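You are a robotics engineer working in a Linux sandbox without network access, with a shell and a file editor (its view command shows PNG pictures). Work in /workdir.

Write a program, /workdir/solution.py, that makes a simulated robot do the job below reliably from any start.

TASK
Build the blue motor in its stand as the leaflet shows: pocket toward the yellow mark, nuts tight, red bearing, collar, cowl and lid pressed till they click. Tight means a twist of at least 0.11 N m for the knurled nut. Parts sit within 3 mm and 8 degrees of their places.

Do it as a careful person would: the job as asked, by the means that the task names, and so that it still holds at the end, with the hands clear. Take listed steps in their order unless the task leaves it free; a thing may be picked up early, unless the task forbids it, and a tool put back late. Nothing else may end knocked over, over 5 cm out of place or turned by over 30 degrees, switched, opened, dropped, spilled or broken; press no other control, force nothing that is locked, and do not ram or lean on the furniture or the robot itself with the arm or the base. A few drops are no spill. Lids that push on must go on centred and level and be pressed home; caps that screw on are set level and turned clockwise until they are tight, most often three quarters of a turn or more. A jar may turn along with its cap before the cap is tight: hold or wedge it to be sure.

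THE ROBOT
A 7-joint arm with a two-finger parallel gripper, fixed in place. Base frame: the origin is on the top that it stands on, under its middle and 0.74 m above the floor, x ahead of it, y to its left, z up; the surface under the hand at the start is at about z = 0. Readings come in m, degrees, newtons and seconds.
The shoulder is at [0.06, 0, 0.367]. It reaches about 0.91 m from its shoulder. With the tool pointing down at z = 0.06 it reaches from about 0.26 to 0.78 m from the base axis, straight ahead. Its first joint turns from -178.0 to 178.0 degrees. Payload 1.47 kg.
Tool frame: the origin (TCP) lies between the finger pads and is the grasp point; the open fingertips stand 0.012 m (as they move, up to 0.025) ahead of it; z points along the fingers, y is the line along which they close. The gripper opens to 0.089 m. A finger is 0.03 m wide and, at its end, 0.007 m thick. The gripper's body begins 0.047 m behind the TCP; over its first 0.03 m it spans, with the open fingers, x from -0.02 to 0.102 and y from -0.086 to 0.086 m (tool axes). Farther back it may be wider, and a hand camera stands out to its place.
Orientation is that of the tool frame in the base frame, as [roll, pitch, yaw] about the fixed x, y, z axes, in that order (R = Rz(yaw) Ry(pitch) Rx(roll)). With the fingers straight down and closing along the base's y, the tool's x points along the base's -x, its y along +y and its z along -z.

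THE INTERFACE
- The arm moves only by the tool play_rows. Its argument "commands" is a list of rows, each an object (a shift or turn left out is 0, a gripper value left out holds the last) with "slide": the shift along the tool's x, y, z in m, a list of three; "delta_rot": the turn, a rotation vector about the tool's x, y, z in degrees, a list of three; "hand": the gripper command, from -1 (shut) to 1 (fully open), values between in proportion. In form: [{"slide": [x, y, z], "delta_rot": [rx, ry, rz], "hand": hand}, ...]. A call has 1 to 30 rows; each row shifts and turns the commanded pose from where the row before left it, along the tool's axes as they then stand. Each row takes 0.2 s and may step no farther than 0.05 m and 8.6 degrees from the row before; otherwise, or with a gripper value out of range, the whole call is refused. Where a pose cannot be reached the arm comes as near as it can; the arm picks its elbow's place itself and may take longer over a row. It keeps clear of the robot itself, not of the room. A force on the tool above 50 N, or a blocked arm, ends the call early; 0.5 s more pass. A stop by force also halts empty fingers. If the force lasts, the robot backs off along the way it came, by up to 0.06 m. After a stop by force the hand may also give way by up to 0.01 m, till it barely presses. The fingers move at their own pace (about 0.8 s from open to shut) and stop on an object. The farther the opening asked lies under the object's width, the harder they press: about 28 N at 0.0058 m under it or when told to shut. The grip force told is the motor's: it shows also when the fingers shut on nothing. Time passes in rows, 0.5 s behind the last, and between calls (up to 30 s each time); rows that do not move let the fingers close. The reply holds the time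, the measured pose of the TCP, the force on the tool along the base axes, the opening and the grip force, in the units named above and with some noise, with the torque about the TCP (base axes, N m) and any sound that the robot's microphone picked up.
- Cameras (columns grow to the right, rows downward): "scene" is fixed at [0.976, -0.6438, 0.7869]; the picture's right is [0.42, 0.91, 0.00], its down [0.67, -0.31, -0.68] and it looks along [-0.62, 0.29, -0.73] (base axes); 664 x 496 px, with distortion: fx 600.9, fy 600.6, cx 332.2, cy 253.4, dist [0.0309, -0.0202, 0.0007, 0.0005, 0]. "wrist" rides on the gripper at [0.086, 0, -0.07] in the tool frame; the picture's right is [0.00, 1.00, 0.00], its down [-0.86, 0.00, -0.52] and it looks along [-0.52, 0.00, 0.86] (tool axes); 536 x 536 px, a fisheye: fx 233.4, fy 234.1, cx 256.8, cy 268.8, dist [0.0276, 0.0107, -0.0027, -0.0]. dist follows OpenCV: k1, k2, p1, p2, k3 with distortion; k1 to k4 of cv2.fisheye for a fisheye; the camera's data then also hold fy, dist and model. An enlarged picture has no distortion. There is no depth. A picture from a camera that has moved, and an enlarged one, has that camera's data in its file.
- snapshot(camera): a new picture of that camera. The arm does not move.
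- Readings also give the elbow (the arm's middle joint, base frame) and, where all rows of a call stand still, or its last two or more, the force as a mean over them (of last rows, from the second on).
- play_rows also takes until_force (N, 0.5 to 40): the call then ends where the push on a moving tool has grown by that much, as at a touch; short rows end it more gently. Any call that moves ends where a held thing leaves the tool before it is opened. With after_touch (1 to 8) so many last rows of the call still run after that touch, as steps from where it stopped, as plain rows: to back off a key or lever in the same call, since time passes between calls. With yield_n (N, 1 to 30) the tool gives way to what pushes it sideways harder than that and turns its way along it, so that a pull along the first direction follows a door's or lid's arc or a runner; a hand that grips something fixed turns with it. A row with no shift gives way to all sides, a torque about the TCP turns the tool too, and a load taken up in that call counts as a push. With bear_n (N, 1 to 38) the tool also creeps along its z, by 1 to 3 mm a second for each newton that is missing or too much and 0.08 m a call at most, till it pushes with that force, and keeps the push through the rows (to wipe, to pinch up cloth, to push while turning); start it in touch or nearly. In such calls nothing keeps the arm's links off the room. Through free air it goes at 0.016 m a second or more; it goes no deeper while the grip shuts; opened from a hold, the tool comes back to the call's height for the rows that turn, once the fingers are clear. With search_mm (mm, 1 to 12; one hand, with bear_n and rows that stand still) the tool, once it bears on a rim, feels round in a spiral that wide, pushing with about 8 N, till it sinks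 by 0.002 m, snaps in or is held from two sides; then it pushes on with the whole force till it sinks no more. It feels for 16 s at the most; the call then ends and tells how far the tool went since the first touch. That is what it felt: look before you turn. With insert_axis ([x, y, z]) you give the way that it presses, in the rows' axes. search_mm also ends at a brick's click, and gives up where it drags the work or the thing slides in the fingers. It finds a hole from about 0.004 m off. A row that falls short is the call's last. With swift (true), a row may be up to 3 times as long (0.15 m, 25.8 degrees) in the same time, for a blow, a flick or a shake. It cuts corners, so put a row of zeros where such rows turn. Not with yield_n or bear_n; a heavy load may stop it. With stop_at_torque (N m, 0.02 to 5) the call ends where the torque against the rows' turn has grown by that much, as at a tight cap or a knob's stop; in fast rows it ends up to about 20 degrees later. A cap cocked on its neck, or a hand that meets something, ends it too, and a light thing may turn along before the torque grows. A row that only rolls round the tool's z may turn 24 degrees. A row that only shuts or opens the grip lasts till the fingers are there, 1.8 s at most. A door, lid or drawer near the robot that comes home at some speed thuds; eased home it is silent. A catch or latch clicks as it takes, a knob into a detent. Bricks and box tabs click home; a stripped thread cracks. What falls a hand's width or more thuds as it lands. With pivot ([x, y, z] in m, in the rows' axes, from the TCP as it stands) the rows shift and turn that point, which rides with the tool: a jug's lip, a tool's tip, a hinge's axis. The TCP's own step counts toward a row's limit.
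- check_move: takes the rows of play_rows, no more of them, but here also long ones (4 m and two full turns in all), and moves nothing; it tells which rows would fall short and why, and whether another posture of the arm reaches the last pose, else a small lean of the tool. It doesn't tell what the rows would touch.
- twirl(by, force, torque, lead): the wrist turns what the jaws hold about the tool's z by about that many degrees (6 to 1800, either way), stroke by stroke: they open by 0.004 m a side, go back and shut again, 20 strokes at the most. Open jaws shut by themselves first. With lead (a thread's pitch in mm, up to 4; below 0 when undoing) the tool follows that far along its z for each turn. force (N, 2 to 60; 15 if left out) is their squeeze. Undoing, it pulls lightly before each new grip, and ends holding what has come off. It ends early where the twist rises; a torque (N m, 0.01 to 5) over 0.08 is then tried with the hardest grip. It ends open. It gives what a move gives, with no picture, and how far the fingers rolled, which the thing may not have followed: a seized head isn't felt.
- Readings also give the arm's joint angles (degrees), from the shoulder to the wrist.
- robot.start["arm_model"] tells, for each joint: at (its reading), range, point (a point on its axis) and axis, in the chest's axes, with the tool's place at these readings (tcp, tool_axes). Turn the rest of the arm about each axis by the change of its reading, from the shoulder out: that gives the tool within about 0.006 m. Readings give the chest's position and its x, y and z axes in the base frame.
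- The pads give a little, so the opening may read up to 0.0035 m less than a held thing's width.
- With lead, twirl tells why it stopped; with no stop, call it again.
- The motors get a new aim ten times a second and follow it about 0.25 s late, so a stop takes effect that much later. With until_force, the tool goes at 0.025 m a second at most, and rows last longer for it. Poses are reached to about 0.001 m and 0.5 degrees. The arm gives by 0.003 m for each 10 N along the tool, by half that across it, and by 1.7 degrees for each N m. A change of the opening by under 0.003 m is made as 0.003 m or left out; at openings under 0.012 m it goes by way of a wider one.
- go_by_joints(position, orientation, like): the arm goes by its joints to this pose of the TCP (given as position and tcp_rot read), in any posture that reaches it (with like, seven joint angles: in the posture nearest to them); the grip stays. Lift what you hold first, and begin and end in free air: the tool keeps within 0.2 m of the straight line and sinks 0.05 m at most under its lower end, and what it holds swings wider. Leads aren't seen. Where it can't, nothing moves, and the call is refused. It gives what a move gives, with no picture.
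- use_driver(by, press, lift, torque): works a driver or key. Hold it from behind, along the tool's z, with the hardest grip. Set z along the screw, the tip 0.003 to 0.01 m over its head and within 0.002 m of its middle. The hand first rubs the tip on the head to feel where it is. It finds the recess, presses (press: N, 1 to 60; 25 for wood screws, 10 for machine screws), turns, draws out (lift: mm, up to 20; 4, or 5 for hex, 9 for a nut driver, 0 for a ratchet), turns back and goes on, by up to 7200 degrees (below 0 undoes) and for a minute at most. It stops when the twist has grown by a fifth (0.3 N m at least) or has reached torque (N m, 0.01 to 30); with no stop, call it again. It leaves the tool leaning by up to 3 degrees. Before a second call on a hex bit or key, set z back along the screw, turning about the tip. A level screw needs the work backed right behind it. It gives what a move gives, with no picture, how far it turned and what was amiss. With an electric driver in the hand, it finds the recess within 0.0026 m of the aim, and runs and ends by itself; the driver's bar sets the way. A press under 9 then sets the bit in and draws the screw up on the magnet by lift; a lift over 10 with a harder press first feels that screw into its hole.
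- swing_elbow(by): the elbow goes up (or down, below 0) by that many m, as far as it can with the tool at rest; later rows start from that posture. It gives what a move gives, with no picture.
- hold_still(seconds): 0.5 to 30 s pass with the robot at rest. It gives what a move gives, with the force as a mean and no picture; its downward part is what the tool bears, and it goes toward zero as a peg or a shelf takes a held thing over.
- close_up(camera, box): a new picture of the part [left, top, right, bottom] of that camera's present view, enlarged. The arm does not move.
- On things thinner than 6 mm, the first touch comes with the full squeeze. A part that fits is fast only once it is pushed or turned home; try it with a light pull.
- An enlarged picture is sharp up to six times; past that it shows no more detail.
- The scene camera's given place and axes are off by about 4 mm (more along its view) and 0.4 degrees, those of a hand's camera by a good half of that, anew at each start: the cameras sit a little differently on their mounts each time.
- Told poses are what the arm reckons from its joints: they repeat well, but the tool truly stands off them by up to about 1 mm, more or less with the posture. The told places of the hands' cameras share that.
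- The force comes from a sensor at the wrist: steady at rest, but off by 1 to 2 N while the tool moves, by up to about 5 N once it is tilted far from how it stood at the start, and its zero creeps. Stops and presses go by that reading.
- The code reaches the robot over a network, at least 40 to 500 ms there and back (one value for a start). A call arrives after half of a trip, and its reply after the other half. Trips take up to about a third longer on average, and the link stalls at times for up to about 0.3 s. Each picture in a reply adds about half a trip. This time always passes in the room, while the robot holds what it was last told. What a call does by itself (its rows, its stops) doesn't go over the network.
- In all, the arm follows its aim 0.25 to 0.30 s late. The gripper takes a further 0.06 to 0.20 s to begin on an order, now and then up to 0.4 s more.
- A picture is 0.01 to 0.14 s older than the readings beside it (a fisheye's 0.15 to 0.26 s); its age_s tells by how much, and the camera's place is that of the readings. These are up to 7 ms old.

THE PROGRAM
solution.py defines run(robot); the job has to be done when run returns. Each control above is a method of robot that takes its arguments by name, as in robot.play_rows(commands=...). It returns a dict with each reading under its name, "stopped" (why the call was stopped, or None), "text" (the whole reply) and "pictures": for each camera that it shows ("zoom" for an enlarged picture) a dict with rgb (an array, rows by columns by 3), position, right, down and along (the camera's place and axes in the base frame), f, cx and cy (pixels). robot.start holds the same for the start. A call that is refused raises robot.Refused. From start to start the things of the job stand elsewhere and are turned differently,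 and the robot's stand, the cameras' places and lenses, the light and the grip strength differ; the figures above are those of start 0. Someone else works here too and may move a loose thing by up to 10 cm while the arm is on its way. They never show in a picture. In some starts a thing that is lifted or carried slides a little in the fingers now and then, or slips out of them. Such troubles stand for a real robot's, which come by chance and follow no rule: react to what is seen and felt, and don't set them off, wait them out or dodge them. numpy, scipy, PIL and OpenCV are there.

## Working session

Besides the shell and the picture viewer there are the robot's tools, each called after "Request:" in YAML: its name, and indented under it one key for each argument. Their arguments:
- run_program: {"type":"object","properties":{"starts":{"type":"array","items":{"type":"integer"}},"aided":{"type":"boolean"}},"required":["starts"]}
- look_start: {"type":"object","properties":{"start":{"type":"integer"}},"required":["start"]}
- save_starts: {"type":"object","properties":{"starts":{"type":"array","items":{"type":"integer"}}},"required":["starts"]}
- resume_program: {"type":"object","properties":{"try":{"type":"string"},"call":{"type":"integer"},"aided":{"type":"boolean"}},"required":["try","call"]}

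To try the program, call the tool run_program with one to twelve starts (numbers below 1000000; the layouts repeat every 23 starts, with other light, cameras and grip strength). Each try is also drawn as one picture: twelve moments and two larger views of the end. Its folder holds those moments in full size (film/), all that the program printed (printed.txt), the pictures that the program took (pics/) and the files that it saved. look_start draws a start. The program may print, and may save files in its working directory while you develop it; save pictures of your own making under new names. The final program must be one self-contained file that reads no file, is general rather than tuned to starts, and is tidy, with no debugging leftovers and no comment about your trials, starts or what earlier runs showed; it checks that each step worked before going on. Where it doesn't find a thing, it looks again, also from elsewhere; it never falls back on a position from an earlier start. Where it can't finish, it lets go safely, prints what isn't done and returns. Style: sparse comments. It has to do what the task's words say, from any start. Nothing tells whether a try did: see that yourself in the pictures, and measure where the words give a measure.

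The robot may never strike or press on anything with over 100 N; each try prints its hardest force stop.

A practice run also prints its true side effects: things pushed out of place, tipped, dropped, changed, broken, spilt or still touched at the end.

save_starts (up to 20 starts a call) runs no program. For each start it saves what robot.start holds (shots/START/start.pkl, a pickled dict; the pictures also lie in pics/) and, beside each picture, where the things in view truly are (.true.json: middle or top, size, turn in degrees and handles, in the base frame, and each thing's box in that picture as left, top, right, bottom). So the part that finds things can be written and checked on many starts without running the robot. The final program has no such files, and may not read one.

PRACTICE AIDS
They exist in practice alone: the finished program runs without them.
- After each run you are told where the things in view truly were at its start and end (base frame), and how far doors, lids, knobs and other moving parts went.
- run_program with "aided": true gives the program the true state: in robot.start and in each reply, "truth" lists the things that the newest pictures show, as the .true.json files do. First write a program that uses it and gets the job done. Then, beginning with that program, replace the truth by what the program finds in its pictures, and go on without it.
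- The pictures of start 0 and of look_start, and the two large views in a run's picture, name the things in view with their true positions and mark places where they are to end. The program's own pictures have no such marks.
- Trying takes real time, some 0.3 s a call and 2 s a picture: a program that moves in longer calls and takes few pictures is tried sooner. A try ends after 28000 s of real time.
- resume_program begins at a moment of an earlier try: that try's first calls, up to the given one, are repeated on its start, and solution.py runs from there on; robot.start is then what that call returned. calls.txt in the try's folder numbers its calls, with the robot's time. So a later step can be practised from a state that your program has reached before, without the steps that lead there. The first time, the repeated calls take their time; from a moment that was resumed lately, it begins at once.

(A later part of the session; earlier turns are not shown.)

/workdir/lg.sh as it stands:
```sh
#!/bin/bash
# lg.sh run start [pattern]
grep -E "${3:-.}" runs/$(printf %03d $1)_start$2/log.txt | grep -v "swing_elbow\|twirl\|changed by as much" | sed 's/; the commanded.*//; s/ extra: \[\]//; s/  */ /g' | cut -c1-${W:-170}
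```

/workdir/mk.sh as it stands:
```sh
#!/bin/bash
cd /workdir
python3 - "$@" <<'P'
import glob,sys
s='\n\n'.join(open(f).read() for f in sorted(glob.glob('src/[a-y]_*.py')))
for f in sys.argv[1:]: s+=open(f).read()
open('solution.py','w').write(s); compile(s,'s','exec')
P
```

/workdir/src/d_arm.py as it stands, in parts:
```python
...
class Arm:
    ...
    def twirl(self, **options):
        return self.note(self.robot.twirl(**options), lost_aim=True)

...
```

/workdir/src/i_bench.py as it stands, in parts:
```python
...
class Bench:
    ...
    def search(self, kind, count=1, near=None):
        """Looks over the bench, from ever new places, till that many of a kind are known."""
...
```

Request:
run_program:
  starts: [2,4,6,7,8,11,13,14,19,20,22,3]
  aided: true

```text
start 2: the program ran to its end; ended at 817 s after 501 calls; force stops 0; side effects: motor rear is still touched; picture: runs/024_start2/film.png
truly, at the start (base frame, m): drive end shield middle [0.271, -0.004, 0.04], turned -160.0 degrees; blue motor stator middle [0.427, 0.263, 0.025], turned -92.0 degrees; cage rotor middle [0.541, -0.052, 0.064], turned 136.0 degrees; bearing spacer middle [0.552, 0.05, 0.004], turned -159.0 degrees; green sealed bearing middle [0.795, 0.095, 0.004], turned 133.0 degrees; fan end shield middle [0.875, 0.134, 0.009], turned -105.0 degrees; cooling fan middle [0.809, -0.026, 0.006], turned 105.0 degrees; little yellow capacitor middle [0.429, 0.144, 0.022], turned 42.0 degrees; red sealed bearing middle [0.624, 0.238, 0.004], turned 63.0 degrees; knurled nut middle [0.272, 0.204, 0.007], turned -53.0 degrees; knurled nut middle [0.35, -0.049, 0.007], turned 79.0 degrees; knurled nut middle [0.712, -0.06, 0.007], turned -102.0 degrees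; knurled nut middle [0.461, 0.024, 0.007], turned 55.0 degrees; fan collar middle [0.789, 0.051, 0.004], turned 69.0 degrees; blue fan cowl middle [0.655, 0.021, 0.018], turned 153.0 degrees; pocket lid middle [0.292, 0.137, 0.009], turned -21.0 degrees
truly, at the end (base frame, m): drive end shield middle [0.55, 0.126, 0.08], turned -90.0 degrees; blue motor stator middle [0.551, 0.109, 0.074], turned 0.0 degrees; cage rotor middle [0.55, 0.126, 0.074], turned 142.0 degrees; green sealed bearing middle [0.551, 0.126, 0.101], turned 125.0 degrees; fan end shield middle [0.691, 0.075, 0.303], turned -29.0 degrees; cooling fan middle [0.809, -0.026, 0.006], turned 105.0 degrees; little yellow capacitor middle [0.429, 0.144, 0.022], turned 42.0 degrees; knurled nut middle [0.272, 0.204, 0.007], turned -53.0 degrees; knurled nut middle [0.35, -0.049, 0.007], turned 79.0 degrees; knurled nut middle [0.712, -0.06, 0.007], turned -102.0 degrees; knurled nut middle [0.461, 0.024, 0.007], turned 55.0 degrees; fan collar middle [0.789, 0.051, 0.004], turned 69.0 degrees; blue fan cowl middle [0.655, 0.021, 0.018], turned 153.0 degrees; pocket lid middle [0.292, 0.137, 0.009], turned -21.0 degrees; rotor rest middle [0.71, 0.185, 0.024], turned 0.0 degrees; leaflet middle [0.546, 0.433, 0.133], turned -7.0 degrees
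Not finished: the fan end shield was not found
built 6 calls 501 real 542 cpu 73

start 4: the program ran to its end; ended at 688 s after 427 calls; force stops 0; side effects: none; picture: runs/024_start4/film.png
truly, at the start (base frame, m): drive end shield middle [0.422, 0.187, 0.04], turned 160.0 degrees; blue motor stator middle [0.183, 0.248, 0.025], turned 51.0 degrees; cage rotor middle [0.734, 0.526, 0.064], turned -83.0 degrees; bearing spacer middle [0.54, 0.534, 0.004], turned 85.0 degrees; green sealed bearing middle [0.269, 0.254, 0.004], turned -140.0 degrees; fan end shield middle [0.644, 0.469, 0.009], turned 179.0 degrees; cooling fan middle [0.314, 0.498, 0.006], turned 146.0 degrees; little yellow capacitor middle [0.278, 0.385, 0.022], turned 82.0 degrees; red sealed bearing middle [0.547, 0.248, 0.004], turned 107.0 degrees; knurled nut middle [0.205, 0.452, 0.007], turned 121.0 degrees; knurled nut middle [0.383, 0.081, 0.007], turned -142.0 degrees; knurled nut middle [0.497, 0.228, 0.007], turned 65.0 degrees; knurled nut middle [0.307, 0.224, 0.007], turned -168.0 degrees; fan collar middle [0.599, 0.577, 0.004], turned -119.0 degrees; blue fan cowl middle [0.471, 0.389, 0.018], turned 69.0 degrees; pocket lid middle [0.472, 0.281, 0.009], turned -168.0 degrees
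truly, at the end (base frame, m): drive end shield middle [0.372, 0.336, 0.08], turned -135.0 degrees; blue motor stator middle [0.383, 0.324, 0.074], turned 44.0 degrees; cage rotor middle [0.372, 0.336, 0.074], turned -77.0 degrees; green sealed bearing middle [0.372, 0.336, 0.101], turned -166.0 degrees; fan end shield middle [0.372, 0.336, 0.105], turned -135.0 degrees; cooling fan middle [0.314, 0.498, 0.006], turned 146.0 degrees; little yellow capacitor middle [0.278, 0.385, 0.022], turned 82.0 degrees; knurled nut middle [0.205, 0.452, 0.007], turned 121.0 degrees; knurled nut middle [0.383, 0.081, 0.007], turned -142.0 degrees; knurled nut middle [0.497, 0.228, 0.007], turned 65.0 degrees; knurled nut middle [0.372, 0.373, 0.116], turned 25.0 degrees; fan collar middle [0.599, 0.577, 0.004], turned -119.0 degrees; blue fan cowl middle [0.471, 0.389, 0.018], turned 69.0 degrees; pocket lid middle [0.472, 0.281, 0.009], turned -168.0 degrees; rotor rest middle [0.442, 0.491, 0.024], turned 45.0 degrees; leaflet middle [0.13, 0.572, 0.133], turned 49.0 degrees
! Slipped fan end shield [ 266.7 -105.7   24.2]
Not finished: a nut is not tight
built 7 calls 427 real 473 cpu 35

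start 6: the program ran to its end; ended at 1776 s after 778 calls; force stops 0; side effects: none; picture: runs/024_start6/film.png
truly, at the start (base frame, m): drive end shield middle [0.3, 0.063, 0.04], turned -145.0 degrees; blue motor stator middle [0.178, 0.053, 0.025], turned 42.0 degrees; cage rotor middle [0.197, 0.151, 0.064], turned -139.0 degrees; bearing spacer middle [0.286, 0.228, 0.004], turned -64.0 degrees; green sealed bearing middle [0.456, 0.128, 0.004], turned 6.0 degrees; fan end shield middle [0.595, 0.362, 0.009], turned -134.0 degrees; cooling fan middle [0.698, 0.424, 0.006], turned 107.0 degrees; little yellow capacitor middle [0.531, 0.423, 0.022], turned 87.0 degrees; red sealed bearing middle [0.257, 0.002, 0.004], turned 58.0 degrees; knurled nut middle [0.23, 0.094, 0.007], turned 23.0 degrees; knurled nut middle [0.283, -0.056, 0.007], turned 95.0 degrees; knurled nut middle [0.369, 0.032, 0.007], turned -48.0 degrees; knurled nut middle [0.301, 0.296, 0.007], turned -27.0 degrees; fan collar middle [0.507, 0.175, 0.004], turned 164.0 degrees; blue fan cowl middle [0.588, 0.51, 0.018], turned -49.0 degrees; pocket lid middle [0.382, -0.045, 0.009], turned -62.0 degrees
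truly, at the end (base frame, m): drive end shield middle [0.371, 0.195, 0.08], turned -135.0 degrees; blue motor stator middle [0.383, 0.183, 0.074], turned 45.0 degrees; fan end shield middle [0.371, 0.195, 0.105], turned -136.0 degrees; cooling fan middle [0.371, 0.195, 0.121], turned 116.0 degrees; knurled nut middle [0.334, 0.195, 0.114], turned 6.0 degrees; knurled nut middle [0.409, 0.195, 0.114], turned 130.0 degrees; knurled nut middle [0.371, 0.157, 0.114], turned -31.0 degrees; knurled nut middle [0.371, 0.232, 0.114], turned -75.0 degrees; fan collar middle [0.371, 0.195, 0.131], turned -172.0 degrees; blue fan cowl middle [0.371, 0.195, 0.125], turned -49.0 degrees; pocket lid middle [0.406, 0.16, 0.092], turned -98.0 degrees; rotor rest middle [0.442, 0.35, 0.024], turned 45.0 degrees; leaflet middle [0.212, 0.46, 0.133], turned 40.0 degrees
built 16 calls 778 real 1229 cpu 47

start 7: the program ran to its end; ended at 1919 s after 718 calls; force stops 0; side effects: none; picture: runs/024_start7/film.png
truly, at the start (base frame, m): drive end shield middle [0.366, -0.022, 0.04], turned 180.0 degrees; blue motor stator middle [0.24, -0.113, 0.025], turned 3.0 degrees; cage rotor middle [0.512, -0.1, 0.07], turned -5.0 degrees; bearing spacer middle [0.67, -0.194, 0.004], turned -133.0 degrees; green sealed bearing middle [0.852, -0.127, 0.004], turned -45.0 degrees; fan end shield middle [0.778, -0.055, 0.009], turned 66.0 degrees; cooling fan middle [0.467, 0.028, 0.006], turned -178.0 degrees; little yellow capacitor middle [0.51, -0.249, 0.022], turned 120.0 degrees; red sealed bearing middle [0.356, -0.163, 0.004], turned -142.0 degrees; knurled nut middle [0.279, -0.009, 0.007], turned -28.0 degrees; knurled nut middle [0.561, -0.259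, 0.007], turned -129.0 degrees; knurled nut middle [0.388, -0.315, 0.007], turned -15.0 degrees; knurled nut middle [0.432, -0.199, 0.007], turned -94.0 degrees; fan collar middle [0.718, -0.32, 0.004], turned -22.0 degrees; blue fan cowl middle [0.637, -0.266, 0.018], turned -157.0 degrees; pocket lid middle [0.371, -0.233, 0.009], turned -76.0 degrees
truly, at the end (base frame, m): drive end shield middle [0.45, -0.125, 0.08], turned 180.0 degrees; blue motor stator middle [0.45, -0.141, 0.074], turned -1.0 degrees; fan end shield middle [0.45, -0.125, 0.105], turned 90.0 degrees; cooling fan middle [0.45, -0.125, 0.121], turned 178.0 degrees; knurled nut middle [0.477, -0.152, 0.114], turned -49.0 degrees; knurled nut middle [0.424, -0.151, 0.114], turned -128.0 degrees; knurled nut middle [0.424, -0.098, 0.114], turned -4.0 degrees; knurled nut middle [0.477, -0.099, 0.114], turned -93.0 degrees; fan collar middle [0.45, -0.125, 0.131], turned 5.0 degrees; blue fan cowl middle [0.45, -0.125, 0.125], turned -131.0 degrees; pocket lid middle [0.45, -0.174, 0.092], turned -129.0 degrees; rotor rest middle [0.61, -0.065, 0.024], turned 0.0 degrees; leaflet middle [0.39, 0.213, 0.133], turned 0.0 degrees
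built 16 calls 718 real 1340 cpu 67

start 8: the program ran to its end; ended at 1897 s after 671 calls; force stops 0; side effects: none; picture: runs/024_start8/film.png
truly, at the start (base frame, m): drive end shield middle [0.396, 0.126, 0.04], turned 43.0 degrees; blue motor stator middle [0.198, 0.176, 0.025], turned 68.0 degrees; cage rotor middle [0.401, 0.499, 0.064], turned 63.0 degrees; bearing spacer middle [0.67, 0.298, 0.004], turned -70.0 degrees; green sealed bearing middle [0.599, 0.426, 0.004], turned -166.0 degrees; fan end shield middle [0.474, 0.197, 0.009], turned -23.0 degrees; cooling fan middle [0.542, 0.376, 0.006], turned -177.0 degrees; little yellow capacitor middle [0.208, 0.304, 0.022], turned 92.0 degrees; red sealed bearing middle [0.278, 0.043, 0.004], turned -148.0 degrees; knurled nut middle [0.354, 0.228, 0.007], turned 41.0 degrees; knurled nut middle [0.609, 0.236, 0.007], turned -26.0 degrees; knurled nut middle [0.516, 0.125, 0.007], turned -120.0 degrees; knurled nut middle [0.279, 0.426, 0.007], turned -46.0 degrees; fan collar middle [0.355, 0.388, 0.004], turned -142.0 degrees; blue fan cowl middle [0.741, 0.41, 0.018], turned 131.0 degrees; pocket lid middle [0.283, 0.303, 0.009], turned 71.0 degrees
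truly, at the end (base frame, m): drive end shield middle [0.442, 0.336, 0.08], turned 45.0 degrees; blue motor stator middle [0.454, 0.325, 0.074], turned 47.0 degrees; fan end shield middle [0.442, 0.337, 0.105], turned -45.0 degrees; cooling fan middle [0.442, 0.337, 0.121], turned -168.0 degrees; knurled nut middle [0.442, 0.374, 0.114], turned 14.0 degrees; knurled nut middle [0.405, 0.336, 0.114], turned -39.0 degrees; knurled nut middle [0.48, 0.336, 0.114], turned -119.0 degrees; knurled nut middle [0.442, 0.299, 0.114], turned -86.0 degrees; fan collar middle [0.442, 0.337, 0.131], turned 85.0 degrees; blue fan cowl middle [0.442, 0.337, 0.125], turned 145.0 degrees; pocket lid middle [0.478, 0.303, 0.092], turned -27.0 degrees; rotor rest middle [0.513, 0.491, 0.024], turned 45.0 degrees; leaflet middle [0.204, 0.572, 0.133], turned 51.0 degrees
built 16 calls 671 real 1255 cpu 56

start 11: the program ran to its end; ended at 1826 s after 743 calls; force stops 0; side effects: none; picture: runs/024_start11/film.png
truly, at the start (base frame, m): drive end shield middle [0.232, -0.117, 0.04], turned 49.0 degrees; blue motor stator middle [0.464, 0.093, 0.025], turned 126.0 degrees; cage rotor middle [0.587, -0.096, 0.064], turned -2.0 degrees; bearing spacer middle [0.349, 0.122, 0.004], turned 53.0 degrees; green sealed bearing middle [0.685, -0.108, 0.004], turned 19.0 degrees; fan end shield middle [0.762, -0.026, 0.009], turned 87.0 degrees; cooling fan middle [0.757, -0.136, 0.006], turned -31.0 degrees; little yellow capacitor middle [0.506, -0.053, 0.022], turned -62.0 degrees; red sealed bearing middle [0.467, -0.126, 0.004], turned -143.0 degrees; knurled nut middle [0.431, -0.044, 0.007], turned 37.0 degrees; knurled nut middle [0.639, -0.004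, 0.007], turned -69.0 degrees; knurled nut middle [0.317, -0.038, 0.007], turned -175.0 degrees; knurled nut middle [0.64, 0.159, 0.007], turned 130.0 degrees; fan collar middle [0.383, -0.126, 0.004], turned -169.0 degrees; blue fan cowl middle [0.895, -0.098, 0.018], turned 104.0 degrees; pocket lid middle [0.275, 0.097, 0.009], turned -14.0 degrees
truly, at the end (base frame, m): drive end shield middle [0.55, 0.025, 0.08], turned 90.0 degrees; blue motor stator middle [0.549, 0.009, 0.074], turned -1.0 degrees; fan end shield middle [0.55, 0.026, 0.105], turned 89.0 degrees; cooling fan middle [0.55, 0.025, 0.121], turned -23.0 degrees; knurled nut middle [0.523, -0.001, 0.114], turned 20.0 degrees; knurled nut middle [0.576, 0.052, 0.114], turned -122.0 degrees; knurled nut middle [0.576, -0.001, 0.114], turned 163.0 degrees; knurled nut middle [0.523, 0.052, 0.114], turned 82.0 degrees; fan collar middle [0.55, 0.026, 0.131], turned -148.0 degrees; blue fan cowl middle [0.55, 0.026, 0.125], turned 110.0 degrees; pocket lid middle [0.549, -0.023, 0.092], turned -125.0 degrees; rotor rest middle [0.71, 0.085, 0.024], turned 0.0 degrees; leaflet middle [0.659, 0.33, 0.133], turned -5.0 degrees
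built 16 calls 743 real 1289 cpu 42

start 13: the program ran to its end; ended at 377 s after 262 calls; force stops 0; side effects: none; picture: runs/024_start13/film.png
truly, at the start (base frame, m): drive end shield middle [0.158, -0.322, 0.04], turned -92.0 degrees; blue motor stator middle [0.171, -0.185, 0.025], turned 12.0 degrees; cage rotor middle [0.717, -0.206, 0.064], turned -93.0 degrees; bearing spacer middle [0.281, -0.142, 0.004], turned -53.0 degrees; green sealed bearing middle [0.531, -0.305, 0.004], turned 123.0 degrees; fan end shield middle [0.452, -0.027, 0.009], turned 0.0 degrees; cooling fan middle [0.341, -0.189, 0.006], turned 143.0 degrees; little yellow capacitor middle [0.3, -0.294, 0.022], turned -87.0 degrees; red sealed bearing middle [0.219, -0.038, 0.004], turned -41.0 degrees; knurled nut middle [0.358, -0.123, 0.007], turned 128.0 degrees; knurled nut middle [0.329, -0.068, 0.007], turned 167.0 degrees; knurled nut middle [0.526, -0.216, 0.007], turned 145.0 degrees; knurled nut middle [0.739, -0.357, 0.007], turned -109.0 degrees; fan collar middle [0.49, -0.254, 0.004], turned 120.0 degrees; blue fan cowl middle [0.747, -0.29, 0.018], turned -164.0 degrees; pocket lid middle [0.314, -0.024, 0.009], turned 6.0 degrees
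truly, at the end (base frame, m): drive end shield middle [0.45, -0.175, 0.08], turned -90.0 degrees; blue motor stator middle [0.171, -0.185, 0.025], turned 12.0 degrees; cage rotor middle [0.717, -0.206, 0.064], turned -93.0 degrees; bearing spacer middle [0.281, -0.142, 0.004], turned -53.0 degrees; green sealed bearing middle [0.531, -0.305, 0.004], turned 123.0 degrees; fan end shield middle [0.452, -0.027, 0.009], turned 0.0 degrees; cooling fan middle [0.341, -0.189, 0.006], turned 143.0 degrees; little yellow capacitor middle [0.3, -0.294, 0.022], turned -87.0 degrees; red sealed bearing middle [0.45, -0.175, 0.048], turned -25.0 degrees; knurled nut middle [0.358, -0.123, 0.007], turned 128.0 degrees; knurled nut middle [0.329, -0.068, 0.007], turned 167.0 degrees; knurled nut middle [0.57, -0.22, 0.007], turned 146.0 degrees; knurled nut middle [0.739, -0.357, 0.007], turned -109.0 degrees; fan collar middle [0.466, -0.295, 0.004], turned 115.0 degrees; blue fan cowl middle [0.747, -0.29, 0.018], turned -164.0 degrees; pocket lid middle [0.314, -0.024, 0.009], turned 6.0 degrees
Not finished: the stator could not be picked up
built 2 calls 262 real 383 cpu 75

start 14: the program ran to its end; ended at 1453 s after 601 calls; force stops 0; side effects: none; picture: runs/024_start14/film.png
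truly, at the start (base frame, m): drive end shield middle [0.328, -0.132, 0.04], turned -48.0 degrees; blue motor stator middle [0.11, -0.18, 0.025], turned 146.0 degrees; cage rotor middle [0.658, 0.011, 0.064], turned -19.0 degrees; bearing spacer middle [0.419, -0.244, 0.004], turned -42.0 degrees; green sealed bearing middle [0.227, -0.157, 0.004], turned 144.0 degrees; fan end shield middle [0.684, -0.296, 0.009], turned -176.0 degrees; cooling fan middle [0.678, -0.168, 0.006], turned 10.0 degrees; little yellow capacitor middle [0.192, -0.015, 0.022], turned 172.0 degrees; red sealed bearing middle [0.524, -0.03, 0.004], turned -108.0 degrees; knurled nut middle [0.288, -0.006, 0.007], turned 64.0 degrees; knurled nut middle [0.208, -0.243, 0.007], turned -171.0 degrees; knurled nut middle [0.379, -0.226, 0.007], turned -152.0 degrees; knurled nut middle [0.445, -0.285, 0.007], turned -94.0 degrees; fan collar middle [0.429, -0.321, 0.004], turned -103.0 degrees; blue fan cowl middle [0.825, -0.265, 0.018], turned 110.0 degrees; pocket lid middle [0.544, -0.23, 0.009], turned -128.0 degrees
truly, at the end (base frame, m): drive end shield middle [0.45, -0.125, 0.08], turned -90.0 degrees; blue motor stator middle [0.449, -0.141, 0.074], turned 0.0 degrees; fan end shield middle [0.449, -0.124, 0.105], turned -180.0 degrees; cooling fan middle [0.45, -0.125, 0.121], turned 24.0 degrees; little yellow capacitor middle [0.192, -0.015, 0.022], turned 172.0 degrees; knurled nut middle [0.423, -0.099, 0.114], turned 38.0 degrees; knurled nut middle [0.476, -0.152, 0.114], turned -135.0 degrees; knurled nut middle [0.476, -0.099, 0.114], turned 178.0 degrees; knurled nut middle [0.423, -0.152, 0.114], turned -72.0 degrees; fan collar middle [0.45, -0.125, 0.131], turned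 -61.0 degrees; blue fan cowl middle [0.825, -0.265, 0.018], turned 110.0 degrees; pocket lid middle [0.544, -0.23, 0.009], turned -128.0 degrees; rotor rest middle [0.61, -0.065, 0.024], turned 0.0 degrees
! Blocked None None
Not finished: the collar was not found
built 12 calls 601 real 1059 cpu 38

start 19: the program ran to its end; ended at 1945 s after 786 calls; force stops 0; side effects: none; picture: runs/024_start19/film.png
truly, at the start (base frame, m): drive end shield middle [0.484, 0.125, 0.04], turned 119.0 degrees; blue motor stator middle [0.369, 0.22, 0.025], turned -130.0 degrees; cage rotor middle [0.643, 0.571, 0.064], turned 169.0 degrees; bearing spacer middle [0.409, 0.349, 0.004], turned -150.0 degrees; green sealed bearing middle [0.62, 0.405, 0.004], turned -30.0 degrees; fan end shield middle [0.609, 0.24, 0.009], turned -117.0 degrees; cooling fan middle [0.464, 0.518, 0.006], turned -23.0 degrees; little yellow capacitor middle [0.395, 0.452, 0.022], turned 100.0 degrees; red sealed bearing middle [0.377, 0.401, 0.004], turned -106.0 degrees; knurled nut middle [0.44, 0.254, 0.007], turned 146.0 degrees; knurled nut middle [0.731, 0.277, 0.007], turned -77.0 degrees; knurled nut middle [0.385, 0.298, 0.007], turned 36.0 degrees; knurled nut middle [0.685, 0.26, 0.007], turned 69.0 degrees; fan collar middle [0.672, 0.392, 0.004], turned 60.0 degrees; blue fan cowl middle [0.712, 0.522, 0.018], turned -19.0 degrees; pocket lid middle [0.368, 0.083, 0.009], turned -45.0 degrees
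truly, at the end (base frame, m): drive end shield middle [0.513, 0.336, 0.08], turned 135.0 degrees; blue motor stator middle [0.525, 0.324, 0.074], turned 45.0 degrees; fan end shield middle [0.513, 0.336, 0.105], turned -45.0 degrees; cooling fan middle [0.514, 0.336, 0.121], turned -30.0 degrees; knurled nut middle [0.513, 0.373, 0.114], turned 149.0 degrees; knurled nut middle [0.476, 0.336, 0.114], turned -89.0 degrees; knurled nut middle [0.551, 0.336, 0.114], turned 11.0 degrees; knurled nut middle [0.513, 0.298, 0.114], turned 72.0 degrees; fan collar middle [0.514, 0.336, 0.131], turned 76.0 degrees; blue fan cowl middle [0.513, 0.336, 0.125], turned -14.0 degrees; pocket lid middle [0.549, 0.301, 0.093], turned 179.0 degrees; rotor rest middle [0.583, 0.491, 0.024], turned 45.0 degrees; leaflet middle [0.222, 0.484, 0.133], turned 46.0 degrees
Not finished: the lid does not click home
built 15 calls 786 real 1309 cpu 41

start 20: the program ran to its end; ended at 1924 s after 776 calls; force stops 0; side effects: none; picture: runs/024_start20/film.png
truly, at the start (base frame, m): drive end shield middle [0.503, -0.128, 0.04], turned 0.0 degrees; blue motor stator middle [0.203, -0.038, 0.025], turned -1.0 degrees; cage rotor middle [0.832, -0.088, 0.064], turned 157.0 degrees; bearing spacer middle [0.574, -0.161, 0.004], turned 64.0 degrees; green sealed bearing middle [0.852, -0.196, 0.004], turned -65.0 degrees; fan end shield middle [0.727, -0.152, 0.009], turned -14.0 degrees; cooling fan middle [0.837, 0.026, 0.006], turned 2.0 degrees; little yellow capacitor middle [0.354, 0.166, 0.022], turned -44.0 degrees; red sealed bearing middle [0.459, 0.174, 0.004], turned 139.0 degrees; knurled nut middle [0.389, 0.023, 0.007], turned 113.0 degrees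; knurled nut middle [0.587, -0.219, 0.007], turned -50.0 degrees; knurled nut middle [0.311, 0.022, 0.007], turned -156.0 degrees; knurled nut middle [0.76, -0.031, 0.007], turned -134.0 degrees; fan collar middle [0.395, -0.204, 0.004], turned -15.0 degrees; blue fan cowl middle [0.674, -0.064, 0.018], turned 174.0 degrees; pocket lid middle [0.407, -0.134, 0.009], turned -21.0 degrees
truly, at the end (base frame, m): drive end shield middle [0.501, -0.025, 0.08], turned 0.0 degrees; blue motor stator middle [0.501, -0.041, 0.074], turned 0.0 degrees; fan end shield middle [0.501, -0.024, 0.105], turned 1.0 degrees; cooling fan middle [0.501, -0.025, 0.121], turned 0.0 degrees; knurled nut middle [0.527, 0.002, 0.114], turned 59.0 degrees; knurled nut middle [0.474, 0.002, 0.114], turned -55.0 degrees; knurled nut middle [0.474, -0.051, 0.114], turned -172.0 degrees; knurled nut middle [0.527, -0.051, 0.114], turned -158.0 degrees; fan collar middle [0.501, -0.025, 0.131], turned 17.0 degrees; blue fan cowl middle [0.501, -0.024, 0.125], turned -180.0 degrees; pocket lid middle [0.501, -0.074, 0.092], turned -90.0 degrees; rotor rest middle [0.66, 0.035, 0.024], turned 0.0 degrees; leaflet middle [0.446, 0.316, 0.133], turned -1.0 degrees
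! Slipped drive end shield [  2.5 -94.9  65. ]
! Slipped drive end shield [  6.1 -96.1  64.7]
! Slipped green bearing [ 63.2 -59.1  77.8]
built 16 calls 776 real 1262 cpu 52

start 22: the program ran to its end; ended at 325 s after 232 calls; force stops 0; side effects: none; picture: runs/024_start22/film.png
truly, at the start (base frame, m): drive end shield middle [0.338, 0.093, 0.04], turned 102.0 degrees; blue motor stator middle [0.161, 0.292, 0.025], turned -119.0 degrees; cage rotor middle [0.593, 0.484, 0.064], turned -50.0 degrees; bearing spacer middle [0.381, 0.449, 0.004], turned -28.0 degrees; green sealed bearing middle [0.31, 0.426, 0.004], turned 146.0 degrees; fan end shield middle [0.522, 0.35, 0.009], turned 42.0 degrees; cooling fan middle [0.56, 0.562, 0.006], turned 137.0 degrees; little yellow capacitor middle [0.259, 0.322, 0.022], turned -133.0 degrees; red sealed bearing middle [0.191, 0.105, 0.004], turned -72.0 degrees; knurled nut middle [0.59, 0.38, 0.007], turned -32.0 degrees; knurled nut middle [0.3, 0.234, 0.007], turned -19.0 degrees; knurled nut middle [0.53, 0.462, 0.007], turned -130.0 degrees; knurled nut middle [0.419, 0.394, 0.007], turned 3.0 degrees; fan collar middle [0.482, 0.574, 0.004], turned 139.0 degrees; blue fan cowl middle [0.708, 0.458, 0.018], turned -161.0 degrees; pocket lid middle [0.202, 0.194, 0.009], turned -89.0 degrees
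truly, at the end (base frame, m): drive end shield middle [0.371, 0.336, 0.08], turned 135.0 degrees; blue motor stator middle [0.161, 0.292, 0.025], turned -119.0 degrees; cage rotor middle [0.593, 0.484, 0.064], turned -50.0 degrees; bearing spacer middle [0.381, 0.449, 0.004], turned -28.0 degrees; green sealed bearing middle [0.31, 0.426, 0.004], turned 146.0 degrees; fan end shield middle [0.522, 0.35, 0.009], turned 42.0 degrees; cooling fan middle [0.56, 0.562, 0.006], turned 137.0 degrees; little yellow capacitor middle [0.259, 0.322, 0.022], turned -133.0 degrees; red sealed bearing middle [0.371, 0.336, 0.048], turned -62.0 degrees; knurled nut middle [0.59, 0.38, 0.007], turned -32.0 degrees; knurled nut middle [0.3, 0.234, 0.007], turned -19.0 degrees; knurled nut middle [0.53, 0.462, 0.007], turned -130.0 degrees; knurled nut middle [0.329, 0.485, 0.007], turned 16.0 degrees; fan collar middle [0.482, 0.574, 0.004], turned 139.0 degrees; blue fan cowl middle [0.708, 0.458, 0.018], turned -161.0 degrees; pocket lid middle [0.202, 0.194, 0.009], turned -89.0 degrees
Not finished: the stator could not be picked up
built 2 calls 232 real 361 cpu 74

start 3: the program ran to its end; ended at 427 s after 352 calls; force stops 0; side effects: none; picture: runs/024_start3/film.png
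truly, at the start (base frame, m): drive end shield middle [-0.007, -0.348, 0.04], turned -79.0 degrees; blue motor stator middle [0.091, -0.186, 0.025], turned 123.0 degrees; cage rotor middle [0.373, -0.363, 0.064], turned -163.0 degrees; bearing spacer middle [0.209, -0.302, 0.004], turned 49.0 degrees; green sealed bearing middle [0.228, -0.341, 0.004], turned 50.0 degrees; fan end shield middle [0.209, -0.636, 0.009], turned -132.0 degrees; cooling fan middle [0.238, -0.543, 0.006], turned 37.0 degrees; little yellow capacitor middle [0.168, -0.233, 0.022], turned 5.0 degrees; red sealed bearing middle [0.135, -0.556, 0.004], turned 114.0 degrees; knurled nut middle [0.019, -0.527, 0.007], turned -86.0 degrees; knurled nut middle [0.103, -0.514, 0.007], turned -41.0 degrees; knurled nut middle [0.452, -0.7, 0.007], turned 25.0 degrees; knurled nut middle [0.104, -0.596, 0.007], turned -151.0 degrees; fan collar middle [0.268, -0.323, 0.004], turned 144.0 degrees; blue fan cowl middle [0.408, -0.595, 0.018], turned 55.0 degrees; pocket lid middle [0.244, -0.255, 0.009], turned 65.0 degrees
truly, at the end (base frame, m): drive end shield middle [0.159, -0.406, 0.08], turned -45.0 degrees; blue motor stator middle [0.147, -0.418, 0.074], turned -45.0 degrees; cage rotor middle [0.373, -0.363, 0.064], turned -163.0 degrees; bearing spacer middle [0.209, -0.302, 0.004], turned 49.0 degrees; green sealed bearing middle [0.286, -0.384, 0.004], turned 54.0 degrees; fan end shield middle [0.209, -0.636, 0.009], turned -132.0 degrees; cooling fan middle [0.238, -0.543, 0.006], turned 37.0 degrees; little yellow capacitor middle [0.168, -0.233, 0.022], turned 5.0 degrees; red sealed bearing middle [0.159, -0.406, 0.048], turned -168.0 degrees; knurled nut middle [0.019,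 -0.527, 0.007], turned -86.0 degrees; knurled nut middle [0.103, -0.514, 0.007], turned -41.0 degrees; knurled nut middle [0.452, -0.7, 0.007], turned 25.0 degrees; knurled nut middle [0.104, -0.596, 0.007], turned -151.0 degrees; fan collar middle [0.268, -0.323, 0.004], turned 144.0 degrees; blue fan cowl middle [0.408, -0.595, 0.018], turned 55.0 degrees; pocket lid middle [0.244, -0.255, 0.009], turned 65.0 degrees
Not finished: the rotor could not be picked up
built 3 calls 352 real 360 cpu 50
```

```bash
cd /workdir && echo ==2; ./lg.sh 24 2 | grep -v "sweep" | tail -9; echo ==4; grep -A40 "DONE fan end" runs/024_start4/log.txt | cut -c1-230; echo ==13; ./lg.sh 24 13 "stator" | head -6; echo ==22; ./lg.sh 24 22 "stator|TROUB" | head -6; echo ==3; ./lg.sh 24 3 "rotor" | sed -n 2,7p; echo ==14; ./lg.sh 24 14 | grep -v sweep| tail -16; echo ==19; ./lg.sh 24 19 | tail -28 | cut -c1-120
```

```text
==2
[369] lift FAIL fan end shield [331.7 -23.3 0. ] cost 11.2 tilt 45 roll 0 w 38.9 None 2TRUE [331.6 -25.2 9. ] z[0.0, 0.017] tilt0 yaw-104.0
[374] measure MISS fan end shield [331.7 -23.3 0. ] 0.00 TRUE [333.6 -45.2 9. ] z[0.0, 0.017] tilt0 yaw-105.0 extra: [('knurl', 0.32, [292.0, -9.0])]
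[379] measure fan end shield [333.3 -43.6 0. ] 0.99 TRUE [333.6 -45.2 9. ] z[0.0, 0.017] tilt0 yaw-105.0 extra: [('knurl', 0.32, [292.0, -9.0])]
[392] lift FAIL fan end shield [333.6 -43.7 0. ] cost 10.6 tilt 38 roll 0 w 38.9 None 2TRUE [333.6 -45.2 9. ] z[0.0, 0.017] tilt0 yaw-105.0
[397] measure MISS fan end shield [333.6 -43.7 0. ] 0.00 TRUE [331.6 -31.2 9. ] z[0.0, 0.017] tilt0 yaw-104.0 extra: [('knurl', 0.32, [292.0, -9.0])]
[402] measure fan end shield [332. -29.8 0. ] 0.98 TRUE [331.6 -31.2 9. ] z[0.0, 0.017] tilt0 yaw-104.0 extra: [('knurl', 0.32, [292.0, -9.0])]
[411] lift fan end shield [332.3 -29.8 0. ] cost 10.6 tilt 38 roll 0 w 27.9 [-22.8 -0. 35.4] 
[417] set_down [ 0.2 -149.7 0. ]
[422] measure MISS fan end shield [ 0.2 -149.7 0. ] 0.00 TRUE [-100.4 -145.2 161. ] z[0.128, 0.194] tilt39 yaw-109.0 extra: [('knurl', 0.32, [292.0, -9.0])]
==4
[383] DONE fan end shield t 538 shaft [-0.2 -0.4  0. ]
[388] measure knurled nut [-125.3  -34.     0. ] 0.99 TRUE [-125.7  -33.1    7. ] z[0.0, 0.014] tilt0 yaw-168.0 extra: [('knurl', 0.36, [324.0, -99.0])]
[397] lift knurled nut [-125.2  -33.9    0. ] cost 0.3 tilt 0 roll -20 w 15.6 [-0.2 -0.  31.8] 
[401]   in hand knurl d [1.6 0.1 0. ] q 0.89 [ 25.9  25.7 153.3] w 15.6 TRUE [ 24.2  26.3 159. ] z[0.152, 0.166] tilt0 yaw-148.0
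[406]   bear 4 yield_n foot [ 26.1  26.1 113.3] w 15.6 [-1.01, 0.44, 2.48]
[407]    * twirl {'by': 1800, 'lead': 0.8, 'torque': 0.15, 'force': 15} mean force: [0.52, 0.06, -0.39] | fingers rolled: 1090.0 | strokes: 7
[408]    * twirl {'by': 1800, 'lead': 0.8, 'torque': 0.15, 'force': 15} mean force: [1.31, 0.12, 1.5] | fingers rolled: 180.0 | strokes: 2 | stopped: the grip shut on nothing
[409]    * twirl {'by': 1800, 'lead': 0.8, 'torque': 0.15, 'force': 15} mean force: [0.65, -0.03, 0.38] | fingers rolled: 0.0 | strokes: 0 | stopped: the jaws are shut, and hold nothing
[410]    * twirl {'by': 1800, 'lead': 0.8, 'torque': 0.15, 'force': 15} mean force: [0.7, 0.02, 0.34] | fingers rolled: 0.0 | strokes: 0 | stopped: the jaws are shut, and hold nothing
[411]    * twirl {'by': 1800, 'lead': 0.8, 'torque': 0.15, 'force': 15} mean force: [0.7, 0.0, 0.35] | fingers rolled: 0.0 | strokes: 0 | stopped: the jaws are shut, and hold nothing
[412]    * twirl {'by': 1800, 'lead': 0.8, 'torque': 0.15, 'force': 15} mean force: [0.71, -0.04, 0.35] | fingers rolled: 0.0 | strokes: 0 | stopped: the jaws are shut, and hold nothing
[413]    * twirl {'by': 1800, 'lead': 0.8, 'torque': 0.15, 'force': 15} mean force: [0.72, -0.03, 0.36] | fingers rolled: 0.0 | strokes: 0 | stopped: the jaws are shut, and hold nothing
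[414]    * twirl {'by': 1800, 'lead': 0.8, 'torque': 0.15, 'force': 15} mean force: [0.72, -0.03, 0.36] | fingers rolled: 0.0 | strokes: 0 | stopped: the jaws are shut, and hold nothing
[415]    * twirl {'by': 1800, 'lead': 0.8, 'torque': 0.15, 'force': 15} mean force: [0.74, -0.01, 0.34] | fingers rolled: 0.0 | strokes: 0 | stopped: the jaws are shut, and hold nothing
[426]   bear 4 yield_n tips [ 26.5  26.  122.6] w 0.0 [-0.77, -1.53, 3.4]
==13
[197] measure stator [-282.5 6.2 0. ] 0.63 TRUE [-280.2 -11. 25. ] z[0.0, 0.05] tilt0 yaw12.0 extra: [('rotor', 0.48, [-48.0, -22.0]), ('rotor', 0.53, [-61.0, -35.0]), ('
[202] measure stator [-282.4 6.2 0. ] 0.65 TRUE [-280.2 -11. 25. ] z[0.0, 0.05] tilt0 yaw12.0 extra: [('rotor', 0.48, [-48.0, -22.0]), ('rotor', 0.53, [-61.0, -35.0]), ('
[207] measure stator [-282.2 5.8 0. ] 0.65 TRUE [-280.2 -11. 25. ] z[0.0, 0.05] tilt0 yaw12.0 extra: [('rotor', 0.48, [-48.0, -22.0]), ('rotor', 0.53, [-61.0, -35.0]), ('
[212] measure stator [-282.2 5.8 0. ] 0.65 TRUE [-280.2 -11. 25. ] z[0.0, 0.05] tilt0 yaw12.0 extra: [('rotor', 0.48, [-48.0, -22.0]), ('rotor', 0.53, [-61.0, -35.0]), ('
[217] measure stator [-282.5 6. 0. ] 0.65 TRUE [-280.2 -11. 25. ] z[0.0, 0.05] tilt0 yaw12.0 extra: [('rotor', 0.48, [-48.0, -22.0]), ('rotor', 0.53, [-61.0, -35.0]), ('r
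[222] measure stator [-282.5 6. 0. ] 0.65 TRUE [-280.2 -11. 25. ] z[0.0, 0.05] tilt0 yaw12.0 extra: [('rotor', 0.48, [-48.0, -22.0]), ('rotor', 0.53, [-61.0, -35.0]), ('r
==22
[167] measure stator [-175.1 101.9 0. ] 0.69 TRUE [-180.9 117.7 25. ] z[0.0, 0.05] tilt0 yaw-119.0 extra: [('space', 0.3, [92.0, -69.0])]
[172] measure stator [-175. 102. 0.] 0.69 TRUE [-180.9 117.7 25. ] z[0.0, 0.05] tilt0 yaw-119.0 extra: [('space', 0.3, [92.0, -69.0])]
[177] measure stator [-175.1 101.7 0. ] 0.69 TRUE [-180.9 117.7 25. ] z[0.0, 0.05] tilt0 yaw-119.0 extra: [('space', 0.3, [92.0, -69.0])]
[182] measure stator [-174.8 101.6 0. ] 0.69 TRUE [-180.9 117.7 25. ] z[0.0, 0.05] tilt0 yaw-119.0 extra: [('space', 0.3, [92.0, -69.0])]
[187] measure stator [-174.8 101.6 0. ] 0.69 TRUE [-180.9 117.7 25. ] z[0.0, 0.05] tilt0 yaw-119.0 extra: [('space', 0.3, [92.0, -69.0])]
[192] measure stator [-174.8 101.6 0. ] 0.69 TRUE [-180.9 117.7 25. ] z[0.0, 0.05] tilt0 yaw-119.0 extra: [('space', 0.3, [92.0, -69.0])]
==3
[106] measure red bearing [ 88.8 -122.4 0. ] 0.98 TRUE [ 89.7 -122.1 4. ] z[0.0, 0.008] tilt0 yaw114.0 extra: [('rotor', 0.7, [121.0, 182.0]), ('space', 0.32, [171.0, -10
[147] measure stator [-207.5 91. 0. ] 0.59 TRUE [-203.6 107.6 25. ] z[0.0, 0.05] tilt0 yaw123.0 extra: [('rotor', 0.7, [121.0, 182.0]), ('space', 0.32, [171.0, -101.0])]
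[168] measure stator [-285.1 -75.8 0. ] 1.00 TRUE [-271.7 -64.4 25. ] z[0.0, 0.05] tilt0 yaw87.0 extra: [('rotor', 0.7, [121.0, 182.0]), ('space', 0.32, [171.0, -101.0])]
[200] measure rotor [146.5 -49.1 0. ] 0.84 TRUE [120.8 182.7 64. ] z[0.0, 0.128] tilt0 yaw-163.0 extra: [('rotor', 0.7, [121.0, 182.0]), ('space', 0.32, [171.0, -101.0]),
[207] lift FAIL rotor [146.5 -49.1 0. ] cost 0.0 tilt 0 roll 0 w 20.8 None 2TRUE [120.8 182.7 64. ] z[0.0, 0.128] tilt0 yaw-163.0
[212] measure rotor [149.9 -44. 0. ] 0.87 TRUE [120.8 182.7 64. ] z[0.0, 0.128] tilt0 yaw-163.0 extra: [('rotor', 0.7, [121.0, 182.0]), ('space', 0.32, [171.0, -101.0]), 
==14
[490] locate fan [ 0.2 -0.4 114.7] yaw -0.0 q 0.80 TRUE [ 1.5 -0.4 121. ] z[0.115, 0.127] tilt0 yaw25.0
[490] DONE fan t 1342 shaft [ 0.1 -0.4 0. ]
[495] measure collar [ -21.5 -196. 0. ] 1.00 TRUE [ -19.3 -196.4 4. ] z[0.0, 0.008] tilt0 yaw-103.0
[506] lift collar [ -21.5 -196. 0. ] cost 0.0 tilt 0 roll 0 w 15.0 [-0. 0. 26.4] 
[510] in hand colla d [ 0.6 -0.9 -0. ] q 0.78 [ -0.7 -0.2 152.8] w 15.0 TRUE [ 1.5 0.6 157. ] z[0.153, 0.161] tilt0 yaw-62.0
[513] bear 5 yield_n foot [ 0.1 -0.6 128.4] w 15.0 [-0.73, 0.06, 3.1]
[521] bear 4 yield_n tips [ 0.9 -0.4 135.9] w 9.2 [-0.47, -0.47, 2.55]
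[522] bear 15 yield_n tips [ 2.2 -0.9 135.6] w 8.2 [-2.92, 0.42, 14.04]
[523] bear 20 yield_n tips [ 2.4 -0.7 135.5] w 8.5 [-3.48, 0.38, 19.67]
[524] bear 25 yield_n tips [ 2.5 -0.8 135.4] w 8.8 [-3.86, 0.78, 24.81]
[525] bear 30 yield_n tips [ 2.5 -0.6 135.3] w 8.8 [-3.61, 0.36, 29.62]
[526] * play_rows {'bear_n': 35, 'yield_n': 3} mean force: [-3.44, 0.43, 34.24] | heard: snap
[526] bear 35 yield_n tips [ 2.1 -0.8 135. ] w 5.4 [-3.44, 0.43, 34.24]
[528] * play_rows {} stopped in row 3: the held thing left the tool
[528] TROUBLE Blocked('the arm was stopped: stopped in row 3: the held thing left the tool
[528] after None
==19
[682] bear 5 yield_n foot [ 0.8 -49. 53.1] w 22.1 [-0.33, 3.07, 5.29]
[687] locate capacitor [ 0.5 -50.1 53. ] yaw -0.7 q 1.00 TRUE [ 0.4 -48.3 75. ] z[0.053, 0.097] tilt0 yaw1.0
[687] DONE capacitor t 1767 shaft [1. 0.2 0. ]
[693] measure lid [-281. -76.4 0. ] 0.99 TRUE [-281.1 -75. 9. ] z[0.0, 0.018] tilt0 yaw-45.0
[702] lift lid [-281. -76.2 0. ] cost 0.0 tilt 0 roll 0 w 30.0 [ 0. -0. 31.1] 
[707] in hand lid d [ 2.7 -0.1 -0. ] q 0.53 [ 0.2 -50.3 158.1] w 30.0 TRUE [ -0.3 -50.4 167. ] z[0.158, 0.176] tilt0 yaw
[712] set_down [ -74.9 -121.2 0. ]
[717] measure lid [ -74.9 -122.3 0. ] 1.00 TRUE [ -75.3 -121.1 9. ] z[0.0, 0.018] tilt0 yaw-114.0
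[729] lift lid [ -74.9 -122.3 0. ] cost 0.0 tilt 0 roll 0 w 30.0 [-0.2 -0. 30.7] 
[733] in hand lid d [-2.1 -0.3 0. ] q 0.53 [ 0.8 -50.3 157.2] w 30.0 TRUE [ 1.1 -50.4 170. ] z[0.161, 0.179] tilt0 yaw17
[737] bear 5 yield_n foot [ 1.1 -49.5 80.4] w 30.0 [-1.24, 0.18, 2.71]
[738] * play_rows {} mean force: [-0.2, -0.08, 0.67] | heard: snap
[748] bear 4 yield_n tips [ 0.8 -50.3 102.8] w 0.0 [-1.03, -0.83, 2.88]
[752] locate lid [ 0.6 -49.8 83. ] yaw -0.7 q 1.00 TRUE [ 0.4 -48.3 93. ] z[0.084, 0.102] tilt0 yaw180.0
[760] bear 4 yield_n tips [ 0.8 -49.4 102.8] w 0.0 [-1.15, -0.97, 2.88]
[761] bear 8 yield_n tips [ 1.1 -49.4 102.7] w 0.0 [-2.3, -1.81, 7.51]
[762] bear 11 yield_n tips [ 1.3 -49.6 102.5] w 0.0 [-2.75, -1.57, 10.74]
[763] bear 14 yield_n tips [ 1.9 -49.9 102.3] w 0.0 [-2.85, -1.56, 13.68]
[764] bear 17 yield_n tips [ 2.1 -50.1 102.2] w 0.0 [-2.93, -1.82, 16.51]
[765] bear 20 yield_n tips [ 2.1 -50. 102.1] w 0.0 [-2.56, -1.87, 19.66]
[769] locate lid [ 1. -49.8 83. ] yaw -0.7 q 1.00 TRUE [ 1.1 -49. 93. ] z[0.084, 0.102] tilt0 yaw180.0
[777] bear 4 yield_n tips [ 1.3 -49.9 102.6] w 0.0 [-1.07, -0.79, 3.1]
[778] bear 8 yield_n tips [ 1.6 -49.9 102.5] w 0.0 [-2.17, -1.54, 7.48]
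[779] bear 11 yield_n tips [ 1.9 -50.1 102.4] w 0.0 [-2.42, -1.85, 10.7]
[780] bear 14 yield_n tips [ 2.1 -50.2 102.3] w 0.0 [-2.82, -1.41, 13.66]
[781] bear 17 yield_n tips [ 2.2 -50.4 102.2] w 0.0 [-3.01, -1.5, 16.5]
[782] bear 20 yield_n tips [ 2.2 -50.5 102.1] w 0.0 [-2.61, -1.72, 19.6]
[786] locate lid [ 0.8 -49.9 83. ] yaw -0.7 q 1.00 TRUE [ 1.1 -49. 93. ] z[0.084, 0.102] tilt0 yaw179.0
```

```bash
cd /workdir && cat > exp4.py <<'E'


def run(robot):
    a=Arm(robot)
    def say(r): print(np.round(a.p*1000,1),np.round(r['tcp_rot'],1),'w %.1f'%(a.opening*1000),r.get('mean force'),r.get('fingers rolled'),r['stopped'])
    say(a.reply)
    for _ in range(3): say(a.twirl(by=1800, lead=0.8, torque=0.15, force=15))
E
./mk.sh exp4.py; grep -h "in hand" runs/024_*/log.txt | python3 -c "
import sys,re,collections,numpy as np
D=collections.defaultdict(list)
for l in sys.stdin:
    m=re.search(r'in hand (.{3,5}) d \[\s*(\S+)\s+(\S+).*?q (\S+)',l); D[m[1]].append((float(m[2]),float(m[3]),float(m[4])))
for k,v in D.items():
    v=np.array(v); print(k,'dx',np.sort(v[:,0]),'dy',v[:,1].min(),v[:,1].max(),'q',np.sort(v[:,2])[:2])
"
```

```text
drive dx [-1.5 -0.4 -0.3 -0.1 -0.1 -0.   0.1  0.1  0.1  0.3  1.6  2.1] dy -1.5 1.6 q [0.75 0.76]
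red b dx [-1.5 -0.8 -0.3 -0.3 -0.3  0.1  0.2  0.2  0.4  0.4  0.5  0.8] dy -1.6 1.8 q [0.71 0.72]
stato dx [-2.2 -1.8 -0.7 -0.5 -0.4 -0.3 -0.1 -0.1  0.9  1. ] dy -1.3 1.6 q [0.49 0.51]
rotor dx [-0.9 -0.6 -0.4 -0.1  0.1  0.4  0.6  0.9  1. ] dy -1.7 1.0 q [0.54 0.56]
space dx [-0.9 -0.7 -0.6 -0.1 -0.1  0.1  0.1  0.7  1.5] dy -1.4 1.5 q [0.58 0.63]
green dx [-0.6 -0.6 -0.3 -0.3 -0.1 -0.1 -0.   0.2  0.9] dy -1.6 1.4 q [0.66 0.69]
fan e dx [-1.9 -0.7 -0.4 -0.4 -0.4 -0.2 -0.1  0.4] dy -1.3 1.3 q [0.79 0.87]
knurl dx [-1.3 -1.1 -1.1 -1.1 -0.9 -0.7 -0.6 -0.6 -0.6 -0.6 -0.6 -0.6 -0.5 -0.4
 -0.4 -0.4 -0.3 -0.2 -0.2 -0.1 -0.   0.1  0.2  0.4  0.6  0.8  0.9  1.6
  2. ] dy -1.5 1.8 q [0.89 0.9 ]
fan dx [-0.5 -0.   0.1  0.1  0.4  0.7  0.9] dy -1.2 1.5 q [0.81 0.81]
colla dx [-0.7 -0.6 -0.5 -0.2  0.4  0.4  0.6] dy -1.4 1.4 q [0.58 0.72]
cowl dx [-0.4 -0.2 -0.2 -0.1  0.2  0.3] dy -1.4 1.3 q [0.89 0.91]
capac dx [-1.9 -0.8 -0.3  0.6  0.8  1. ] dy -0.8 1.7 q [0.66 0.68]
lid dx [-2.1 -0.4 -0.2  1.2  1.6  2.   2.7] dy -0.9 1.6 q [0.53 0.53]
```

Request:
resume_program:
  try: "024_start4"
  call: 406

```text
start 4: the program ran to its end; ended at 660 s after 3 calls; force stops 0; side effects: motor nut4 is still touched; picture: runs/025_start4/film.png
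truly, at the start (base frame, m): drive end shield middle [0.422, 0.187, 0.04], turned 160.0 degrees; blue motor stator middle [0.183, 0.248, 0.025], turned 51.0 degrees; cage rotor middle [0.734, 0.526, 0.064], turned -83.0 degrees; bearing spacer middle [0.54, 0.534, 0.004], turned 85.0 degrees; green sealed bearing middle [0.269, 0.254, 0.004], turned -140.0 degrees; fan end shield middle [0.644, 0.469, 0.009], turned 179.0 degrees; cooling fan middle [0.314, 0.498, 0.006], turned 146.0 degrees; little yellow capacitor middle [0.278, 0.385, 0.022], turned 82.0 degrees; red sealed bearing middle [0.547, 0.248, 0.004], turned 107.0 degrees; knurled nut middle [0.205, 0.452, 0.007], turned 121.0 degrees; knurled nut middle [0.383, 0.081, 0.007], turned -142.0 degrees; knurled nut middle [0.497, 0.228, 0.007], turned 65.0 degrees; knurled nut middle [0.307, 0.224, 0.007], turned -168.0 degrees; fan collar middle [0.599, 0.577, 0.004], turned -119.0 degrees; blue fan cowl middle [0.471, 0.389, 0.018], turned 69.0 degrees; pocket lid middle [0.472, 0.281, 0.009], turned -168.0 degrees
truly, at the end (base frame, m): drive end shield middle [0.372, 0.336, 0.08], turned -135.0 degrees; blue motor stator middle [0.383, 0.324, 0.074], turned 44.0 degrees; cage rotor middle [0.372, 0.336, 0.074], turned -77.0 degrees; fan end shield middle [0.372, 0.336, 0.105], turned -135.0 degrees; cooling fan middle [0.314, 0.498, 0.006], turned 146.0 degrees; little yellow capacitor middle [0.278, 0.385, 0.022], turned 82.0 degrees; knurled nut middle [0.205, 0.452, 0.007], turned 121.0 degrees; knurled nut middle [0.383, 0.081, 0.007], turned -142.0 degrees; knurled nut middle [0.497, 0.228, 0.007], turned 65.0 degrees; knurled nut middle [0.372, 0.373, 0.116], turned 24.0 degrees; fan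 collar middle [0.599, 0.577, 0.004], turned -119.0 degrees; blue fan cowl middle [0.471, 0.389, 0.018], turned 69.0 degrees; pocket lid middle [0.472, 0.281, 0.009], turned -168.0 degrees; rotor rest middle [0.442, 0.491, 0.024], turned 45.0 degrees; leaflet middle [0.13, 0.572, 0.133], turned 49.0 degrees
[372.8 373.5 145. ] [-179.8    0.3   45.6] w 15.6 [-1.01, 0.44, 2.48] None None
[371.7 371.8 144.8] [ 1.791e+02  1.000e-01 -1.449e+02] w 24.8 [0.52, 0.06, -0.39] 1090.0 None
[372.2 373.2 146.7] [-1.799e+02 -1.000e-01  3.460e+01] w 0.0 [1.31, 0.12, 1.5] 180.0 the grip shut on nothing
[372.4 373.4 146.8] [-1.799e+02 -1.000e-01  3.460e+01] w 0.0 [0.65, -0.03, 0.38] 0.0 the jaws are shut, and hold nothing
```

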